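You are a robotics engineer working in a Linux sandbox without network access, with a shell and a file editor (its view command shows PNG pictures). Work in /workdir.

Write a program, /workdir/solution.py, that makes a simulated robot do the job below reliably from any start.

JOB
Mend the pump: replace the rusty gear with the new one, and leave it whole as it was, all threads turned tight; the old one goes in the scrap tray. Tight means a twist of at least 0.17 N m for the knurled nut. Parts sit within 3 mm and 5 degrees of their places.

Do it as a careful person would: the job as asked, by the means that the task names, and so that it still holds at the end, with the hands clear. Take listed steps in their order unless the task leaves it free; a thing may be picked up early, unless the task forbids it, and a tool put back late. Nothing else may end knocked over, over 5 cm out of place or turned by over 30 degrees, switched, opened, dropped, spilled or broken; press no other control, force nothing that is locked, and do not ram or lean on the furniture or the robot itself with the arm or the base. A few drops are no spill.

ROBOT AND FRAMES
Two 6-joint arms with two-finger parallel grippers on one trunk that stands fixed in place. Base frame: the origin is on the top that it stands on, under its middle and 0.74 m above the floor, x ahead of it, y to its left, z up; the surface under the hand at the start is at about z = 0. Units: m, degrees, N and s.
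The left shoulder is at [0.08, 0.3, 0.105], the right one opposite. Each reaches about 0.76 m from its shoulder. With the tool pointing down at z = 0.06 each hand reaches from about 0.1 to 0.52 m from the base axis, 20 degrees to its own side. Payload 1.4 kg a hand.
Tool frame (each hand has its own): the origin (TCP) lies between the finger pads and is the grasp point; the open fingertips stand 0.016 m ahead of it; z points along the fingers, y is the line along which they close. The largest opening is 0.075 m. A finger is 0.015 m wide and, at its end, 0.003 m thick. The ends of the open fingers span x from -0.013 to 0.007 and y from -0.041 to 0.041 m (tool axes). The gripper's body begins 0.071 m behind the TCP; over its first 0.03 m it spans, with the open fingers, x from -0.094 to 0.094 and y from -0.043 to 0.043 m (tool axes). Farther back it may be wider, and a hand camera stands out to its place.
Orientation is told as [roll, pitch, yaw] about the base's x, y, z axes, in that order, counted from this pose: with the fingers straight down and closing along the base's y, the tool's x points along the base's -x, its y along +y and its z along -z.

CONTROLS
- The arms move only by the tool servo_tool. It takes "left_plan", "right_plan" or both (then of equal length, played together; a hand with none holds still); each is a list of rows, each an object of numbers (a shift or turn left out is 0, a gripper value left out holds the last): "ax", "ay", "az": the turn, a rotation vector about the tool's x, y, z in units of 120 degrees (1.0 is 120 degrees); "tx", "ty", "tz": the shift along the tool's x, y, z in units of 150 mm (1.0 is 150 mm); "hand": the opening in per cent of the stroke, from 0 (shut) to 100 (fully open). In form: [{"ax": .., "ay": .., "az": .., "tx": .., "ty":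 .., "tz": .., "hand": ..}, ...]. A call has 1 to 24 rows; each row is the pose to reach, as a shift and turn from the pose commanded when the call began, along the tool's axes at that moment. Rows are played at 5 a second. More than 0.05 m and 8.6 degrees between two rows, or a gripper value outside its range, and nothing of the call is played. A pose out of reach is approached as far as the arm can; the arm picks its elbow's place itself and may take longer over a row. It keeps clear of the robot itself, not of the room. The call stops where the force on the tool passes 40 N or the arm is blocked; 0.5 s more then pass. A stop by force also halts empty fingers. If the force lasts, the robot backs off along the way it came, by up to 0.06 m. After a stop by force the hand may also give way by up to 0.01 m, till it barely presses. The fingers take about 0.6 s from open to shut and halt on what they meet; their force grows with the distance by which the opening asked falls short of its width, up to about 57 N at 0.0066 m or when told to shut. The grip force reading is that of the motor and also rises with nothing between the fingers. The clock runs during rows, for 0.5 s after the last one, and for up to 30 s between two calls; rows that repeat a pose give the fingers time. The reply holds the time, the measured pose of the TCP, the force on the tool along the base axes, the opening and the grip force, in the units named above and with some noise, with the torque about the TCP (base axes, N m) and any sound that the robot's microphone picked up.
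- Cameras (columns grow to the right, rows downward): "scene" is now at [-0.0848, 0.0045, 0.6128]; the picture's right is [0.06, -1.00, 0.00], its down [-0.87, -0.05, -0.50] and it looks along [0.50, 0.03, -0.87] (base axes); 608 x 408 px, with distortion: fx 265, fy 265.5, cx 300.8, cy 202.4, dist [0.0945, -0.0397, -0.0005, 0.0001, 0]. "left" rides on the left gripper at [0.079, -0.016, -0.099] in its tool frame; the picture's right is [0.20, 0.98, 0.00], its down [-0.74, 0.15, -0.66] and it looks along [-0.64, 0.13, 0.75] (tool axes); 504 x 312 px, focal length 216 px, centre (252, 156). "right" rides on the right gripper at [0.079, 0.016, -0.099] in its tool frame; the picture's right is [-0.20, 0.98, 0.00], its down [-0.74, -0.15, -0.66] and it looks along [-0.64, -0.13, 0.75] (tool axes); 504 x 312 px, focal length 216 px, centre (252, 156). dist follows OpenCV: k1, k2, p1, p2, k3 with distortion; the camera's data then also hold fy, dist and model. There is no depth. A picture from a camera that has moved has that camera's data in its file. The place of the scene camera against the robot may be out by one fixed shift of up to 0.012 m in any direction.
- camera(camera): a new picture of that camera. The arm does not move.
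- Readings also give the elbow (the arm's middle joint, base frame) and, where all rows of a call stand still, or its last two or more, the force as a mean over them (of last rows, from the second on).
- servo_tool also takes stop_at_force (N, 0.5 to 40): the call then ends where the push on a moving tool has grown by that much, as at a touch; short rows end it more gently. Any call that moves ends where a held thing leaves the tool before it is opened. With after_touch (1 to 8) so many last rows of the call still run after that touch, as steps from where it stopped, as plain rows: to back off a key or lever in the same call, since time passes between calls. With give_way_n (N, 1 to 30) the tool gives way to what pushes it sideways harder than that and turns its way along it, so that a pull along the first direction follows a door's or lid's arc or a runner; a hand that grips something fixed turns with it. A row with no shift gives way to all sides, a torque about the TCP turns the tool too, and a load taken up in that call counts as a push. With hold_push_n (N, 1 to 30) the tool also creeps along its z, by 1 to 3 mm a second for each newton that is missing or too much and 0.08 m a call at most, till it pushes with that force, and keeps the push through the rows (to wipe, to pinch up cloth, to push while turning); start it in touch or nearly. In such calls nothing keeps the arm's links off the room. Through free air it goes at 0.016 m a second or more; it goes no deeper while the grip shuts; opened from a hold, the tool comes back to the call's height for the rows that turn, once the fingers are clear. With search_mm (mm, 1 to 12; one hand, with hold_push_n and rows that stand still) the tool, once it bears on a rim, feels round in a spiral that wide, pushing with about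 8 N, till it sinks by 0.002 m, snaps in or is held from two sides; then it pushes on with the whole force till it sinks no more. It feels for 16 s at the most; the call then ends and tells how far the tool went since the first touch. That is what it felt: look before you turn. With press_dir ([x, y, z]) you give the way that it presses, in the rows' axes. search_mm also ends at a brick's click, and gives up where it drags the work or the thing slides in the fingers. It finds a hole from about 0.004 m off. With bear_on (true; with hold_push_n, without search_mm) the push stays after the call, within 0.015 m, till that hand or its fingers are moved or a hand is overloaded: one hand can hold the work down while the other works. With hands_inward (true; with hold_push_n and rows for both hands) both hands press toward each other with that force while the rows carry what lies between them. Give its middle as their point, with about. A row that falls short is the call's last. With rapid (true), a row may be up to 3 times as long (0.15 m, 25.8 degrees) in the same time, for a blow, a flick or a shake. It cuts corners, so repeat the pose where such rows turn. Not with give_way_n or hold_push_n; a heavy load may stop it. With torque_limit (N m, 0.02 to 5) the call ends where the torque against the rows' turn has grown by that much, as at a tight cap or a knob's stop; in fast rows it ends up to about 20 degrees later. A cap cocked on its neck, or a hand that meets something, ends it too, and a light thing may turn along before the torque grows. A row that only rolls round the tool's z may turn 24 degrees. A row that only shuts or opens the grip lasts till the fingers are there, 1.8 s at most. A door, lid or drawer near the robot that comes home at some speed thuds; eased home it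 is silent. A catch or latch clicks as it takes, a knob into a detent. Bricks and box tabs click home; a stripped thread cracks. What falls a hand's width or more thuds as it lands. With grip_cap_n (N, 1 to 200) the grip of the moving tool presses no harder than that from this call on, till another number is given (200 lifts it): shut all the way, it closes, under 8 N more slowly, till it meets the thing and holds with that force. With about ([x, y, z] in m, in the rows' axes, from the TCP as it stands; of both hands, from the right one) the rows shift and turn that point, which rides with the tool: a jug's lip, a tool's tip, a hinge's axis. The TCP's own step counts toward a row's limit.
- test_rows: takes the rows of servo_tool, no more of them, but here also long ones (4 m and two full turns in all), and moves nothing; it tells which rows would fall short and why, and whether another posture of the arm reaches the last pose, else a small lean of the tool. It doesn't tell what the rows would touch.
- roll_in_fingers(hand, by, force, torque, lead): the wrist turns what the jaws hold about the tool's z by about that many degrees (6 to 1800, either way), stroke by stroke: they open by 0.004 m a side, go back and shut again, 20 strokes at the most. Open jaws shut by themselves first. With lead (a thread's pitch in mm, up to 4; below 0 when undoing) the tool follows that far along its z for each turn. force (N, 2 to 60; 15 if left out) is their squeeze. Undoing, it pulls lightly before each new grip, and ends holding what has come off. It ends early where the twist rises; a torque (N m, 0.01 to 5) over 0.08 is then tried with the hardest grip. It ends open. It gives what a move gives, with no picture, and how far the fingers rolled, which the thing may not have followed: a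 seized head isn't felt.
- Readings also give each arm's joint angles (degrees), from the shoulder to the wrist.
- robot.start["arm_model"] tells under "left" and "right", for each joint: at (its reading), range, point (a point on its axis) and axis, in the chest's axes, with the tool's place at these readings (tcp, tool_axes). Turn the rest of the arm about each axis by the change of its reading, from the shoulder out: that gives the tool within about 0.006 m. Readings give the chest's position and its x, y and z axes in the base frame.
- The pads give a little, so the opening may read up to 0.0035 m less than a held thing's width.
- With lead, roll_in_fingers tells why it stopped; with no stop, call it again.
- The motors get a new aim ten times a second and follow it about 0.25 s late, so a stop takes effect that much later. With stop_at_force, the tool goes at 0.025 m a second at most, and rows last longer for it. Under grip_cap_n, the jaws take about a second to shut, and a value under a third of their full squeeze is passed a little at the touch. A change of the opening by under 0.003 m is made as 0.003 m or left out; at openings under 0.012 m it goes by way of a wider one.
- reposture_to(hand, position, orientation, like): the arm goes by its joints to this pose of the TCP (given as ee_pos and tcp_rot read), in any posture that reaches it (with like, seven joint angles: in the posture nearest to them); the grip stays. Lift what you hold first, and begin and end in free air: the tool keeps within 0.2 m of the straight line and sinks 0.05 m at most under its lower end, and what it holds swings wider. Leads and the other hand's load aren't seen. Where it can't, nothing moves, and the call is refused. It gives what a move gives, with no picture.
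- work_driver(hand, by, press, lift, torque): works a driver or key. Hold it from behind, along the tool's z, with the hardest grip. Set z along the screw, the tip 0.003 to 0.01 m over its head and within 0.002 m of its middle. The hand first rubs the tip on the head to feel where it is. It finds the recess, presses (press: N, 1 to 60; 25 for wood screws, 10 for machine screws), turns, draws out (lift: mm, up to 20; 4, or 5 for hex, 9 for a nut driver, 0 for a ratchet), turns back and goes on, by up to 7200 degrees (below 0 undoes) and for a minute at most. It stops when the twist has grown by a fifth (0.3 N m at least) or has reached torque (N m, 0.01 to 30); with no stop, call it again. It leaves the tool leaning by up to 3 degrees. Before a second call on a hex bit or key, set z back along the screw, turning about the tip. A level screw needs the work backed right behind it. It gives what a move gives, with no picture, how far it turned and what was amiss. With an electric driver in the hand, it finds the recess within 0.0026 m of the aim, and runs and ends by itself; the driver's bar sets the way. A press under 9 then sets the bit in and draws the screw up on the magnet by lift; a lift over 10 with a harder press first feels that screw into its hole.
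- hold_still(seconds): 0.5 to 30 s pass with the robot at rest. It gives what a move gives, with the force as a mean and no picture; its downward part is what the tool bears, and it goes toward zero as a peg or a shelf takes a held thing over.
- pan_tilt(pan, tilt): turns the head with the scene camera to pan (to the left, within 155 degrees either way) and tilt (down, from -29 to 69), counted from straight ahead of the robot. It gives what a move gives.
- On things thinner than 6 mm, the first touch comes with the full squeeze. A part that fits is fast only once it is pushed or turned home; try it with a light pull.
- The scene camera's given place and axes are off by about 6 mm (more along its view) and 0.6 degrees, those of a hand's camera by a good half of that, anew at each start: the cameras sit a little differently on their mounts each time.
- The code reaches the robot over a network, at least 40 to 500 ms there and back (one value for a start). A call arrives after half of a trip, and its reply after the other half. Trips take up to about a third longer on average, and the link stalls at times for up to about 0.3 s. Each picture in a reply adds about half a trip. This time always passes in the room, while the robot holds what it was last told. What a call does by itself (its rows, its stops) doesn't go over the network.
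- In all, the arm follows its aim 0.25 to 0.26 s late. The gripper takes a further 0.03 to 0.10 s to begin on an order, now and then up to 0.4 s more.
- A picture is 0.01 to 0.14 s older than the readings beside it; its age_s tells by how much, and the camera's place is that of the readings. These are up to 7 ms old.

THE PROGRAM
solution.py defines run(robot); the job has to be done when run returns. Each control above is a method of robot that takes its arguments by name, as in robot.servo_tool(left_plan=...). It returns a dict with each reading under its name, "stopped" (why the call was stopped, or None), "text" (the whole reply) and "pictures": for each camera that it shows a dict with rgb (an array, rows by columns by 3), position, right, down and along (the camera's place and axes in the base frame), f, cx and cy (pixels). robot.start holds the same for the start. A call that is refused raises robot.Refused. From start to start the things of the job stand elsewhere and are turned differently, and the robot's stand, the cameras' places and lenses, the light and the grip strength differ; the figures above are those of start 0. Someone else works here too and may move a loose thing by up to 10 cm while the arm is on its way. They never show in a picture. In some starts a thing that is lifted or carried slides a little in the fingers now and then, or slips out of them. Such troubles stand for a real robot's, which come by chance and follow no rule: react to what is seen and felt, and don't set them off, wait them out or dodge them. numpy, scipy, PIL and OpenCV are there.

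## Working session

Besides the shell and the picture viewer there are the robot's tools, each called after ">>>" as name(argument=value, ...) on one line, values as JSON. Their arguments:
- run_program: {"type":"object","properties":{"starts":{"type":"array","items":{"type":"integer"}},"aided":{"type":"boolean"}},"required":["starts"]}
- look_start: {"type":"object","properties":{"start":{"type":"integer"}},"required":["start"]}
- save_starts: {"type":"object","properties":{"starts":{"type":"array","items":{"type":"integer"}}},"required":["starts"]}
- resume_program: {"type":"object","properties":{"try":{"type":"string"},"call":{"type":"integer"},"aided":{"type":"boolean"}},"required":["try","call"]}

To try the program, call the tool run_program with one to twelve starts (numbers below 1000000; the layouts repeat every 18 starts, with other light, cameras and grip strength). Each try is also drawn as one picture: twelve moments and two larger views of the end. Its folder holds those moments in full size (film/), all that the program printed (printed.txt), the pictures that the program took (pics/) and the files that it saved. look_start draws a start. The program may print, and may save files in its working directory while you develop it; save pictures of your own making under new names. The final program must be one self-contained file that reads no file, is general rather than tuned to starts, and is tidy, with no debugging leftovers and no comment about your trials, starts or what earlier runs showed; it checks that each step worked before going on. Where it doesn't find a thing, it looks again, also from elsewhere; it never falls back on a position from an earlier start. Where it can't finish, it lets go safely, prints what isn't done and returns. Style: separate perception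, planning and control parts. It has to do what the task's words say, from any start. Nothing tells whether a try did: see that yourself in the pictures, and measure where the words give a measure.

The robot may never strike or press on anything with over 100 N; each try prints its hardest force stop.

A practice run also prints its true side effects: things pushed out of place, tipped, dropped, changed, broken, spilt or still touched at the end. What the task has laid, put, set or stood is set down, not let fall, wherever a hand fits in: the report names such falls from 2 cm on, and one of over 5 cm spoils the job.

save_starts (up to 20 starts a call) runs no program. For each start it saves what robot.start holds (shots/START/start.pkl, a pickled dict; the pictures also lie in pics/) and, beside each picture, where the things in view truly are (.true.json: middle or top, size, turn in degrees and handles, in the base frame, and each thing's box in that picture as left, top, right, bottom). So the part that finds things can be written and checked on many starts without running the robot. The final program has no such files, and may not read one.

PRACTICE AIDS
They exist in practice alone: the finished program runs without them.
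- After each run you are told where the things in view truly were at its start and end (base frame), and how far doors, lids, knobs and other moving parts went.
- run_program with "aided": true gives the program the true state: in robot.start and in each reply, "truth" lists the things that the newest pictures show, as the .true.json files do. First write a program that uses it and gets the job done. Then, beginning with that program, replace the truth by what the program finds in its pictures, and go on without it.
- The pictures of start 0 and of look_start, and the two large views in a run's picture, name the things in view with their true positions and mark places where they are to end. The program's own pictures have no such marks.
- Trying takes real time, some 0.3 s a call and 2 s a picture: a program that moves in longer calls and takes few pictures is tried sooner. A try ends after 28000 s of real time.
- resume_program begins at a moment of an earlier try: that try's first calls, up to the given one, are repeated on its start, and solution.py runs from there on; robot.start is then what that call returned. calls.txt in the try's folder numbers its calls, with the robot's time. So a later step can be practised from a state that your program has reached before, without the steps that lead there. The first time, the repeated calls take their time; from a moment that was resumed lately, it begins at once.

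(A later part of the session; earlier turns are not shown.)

View /workdir/runs/050_start67/film.png

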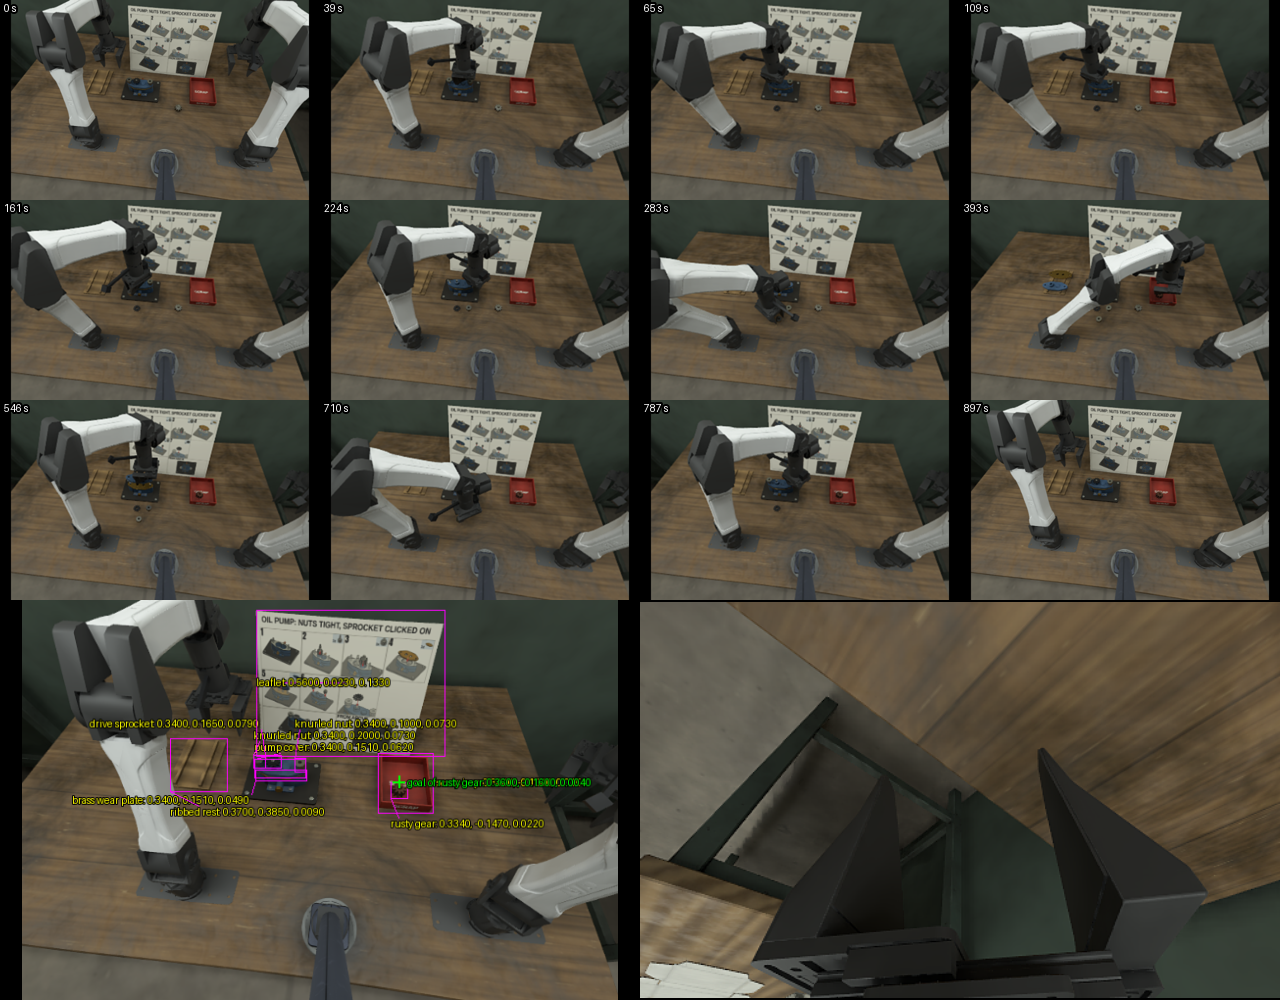

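View /workdir/runs/050_start70/film.png

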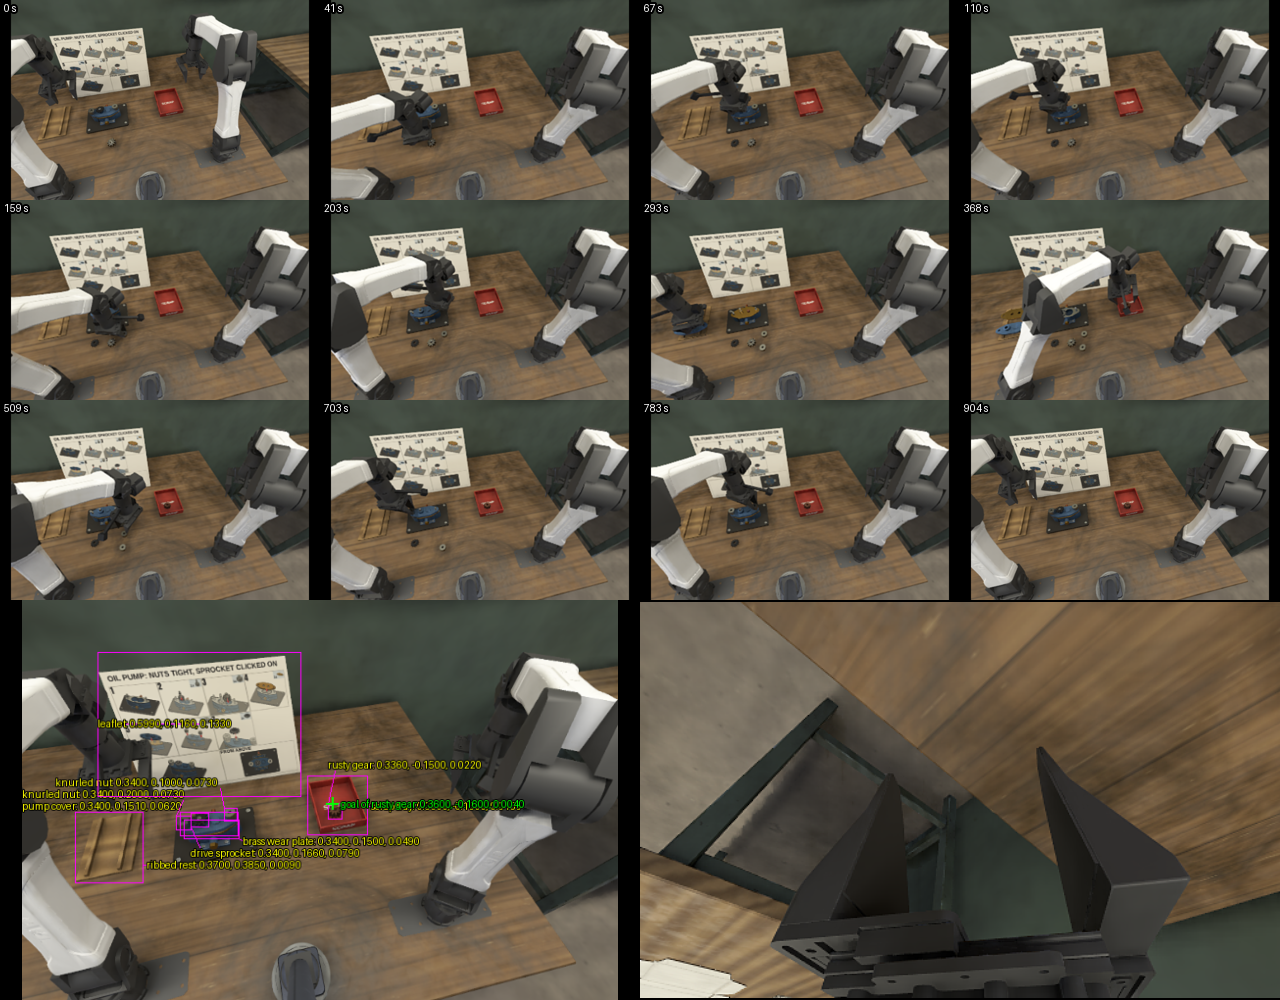

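```bash
cd /workdir && for d in runs/050_start*; do cmp solution.py $d/solution.py && echo "$d same"; done; rm -rf __pycache__
```

```text
runs/050_start66 same
runs/050_start67 same
runs/050_start68 same
runs/050_start69 same
runs/050_start70 same
runs/050_start71 same
runs/050_start72 same
runs/050_start73 same
runs/050_start74 same
runs/050_start75 same
runs/050_start76 same
runs/050_start77 same
```

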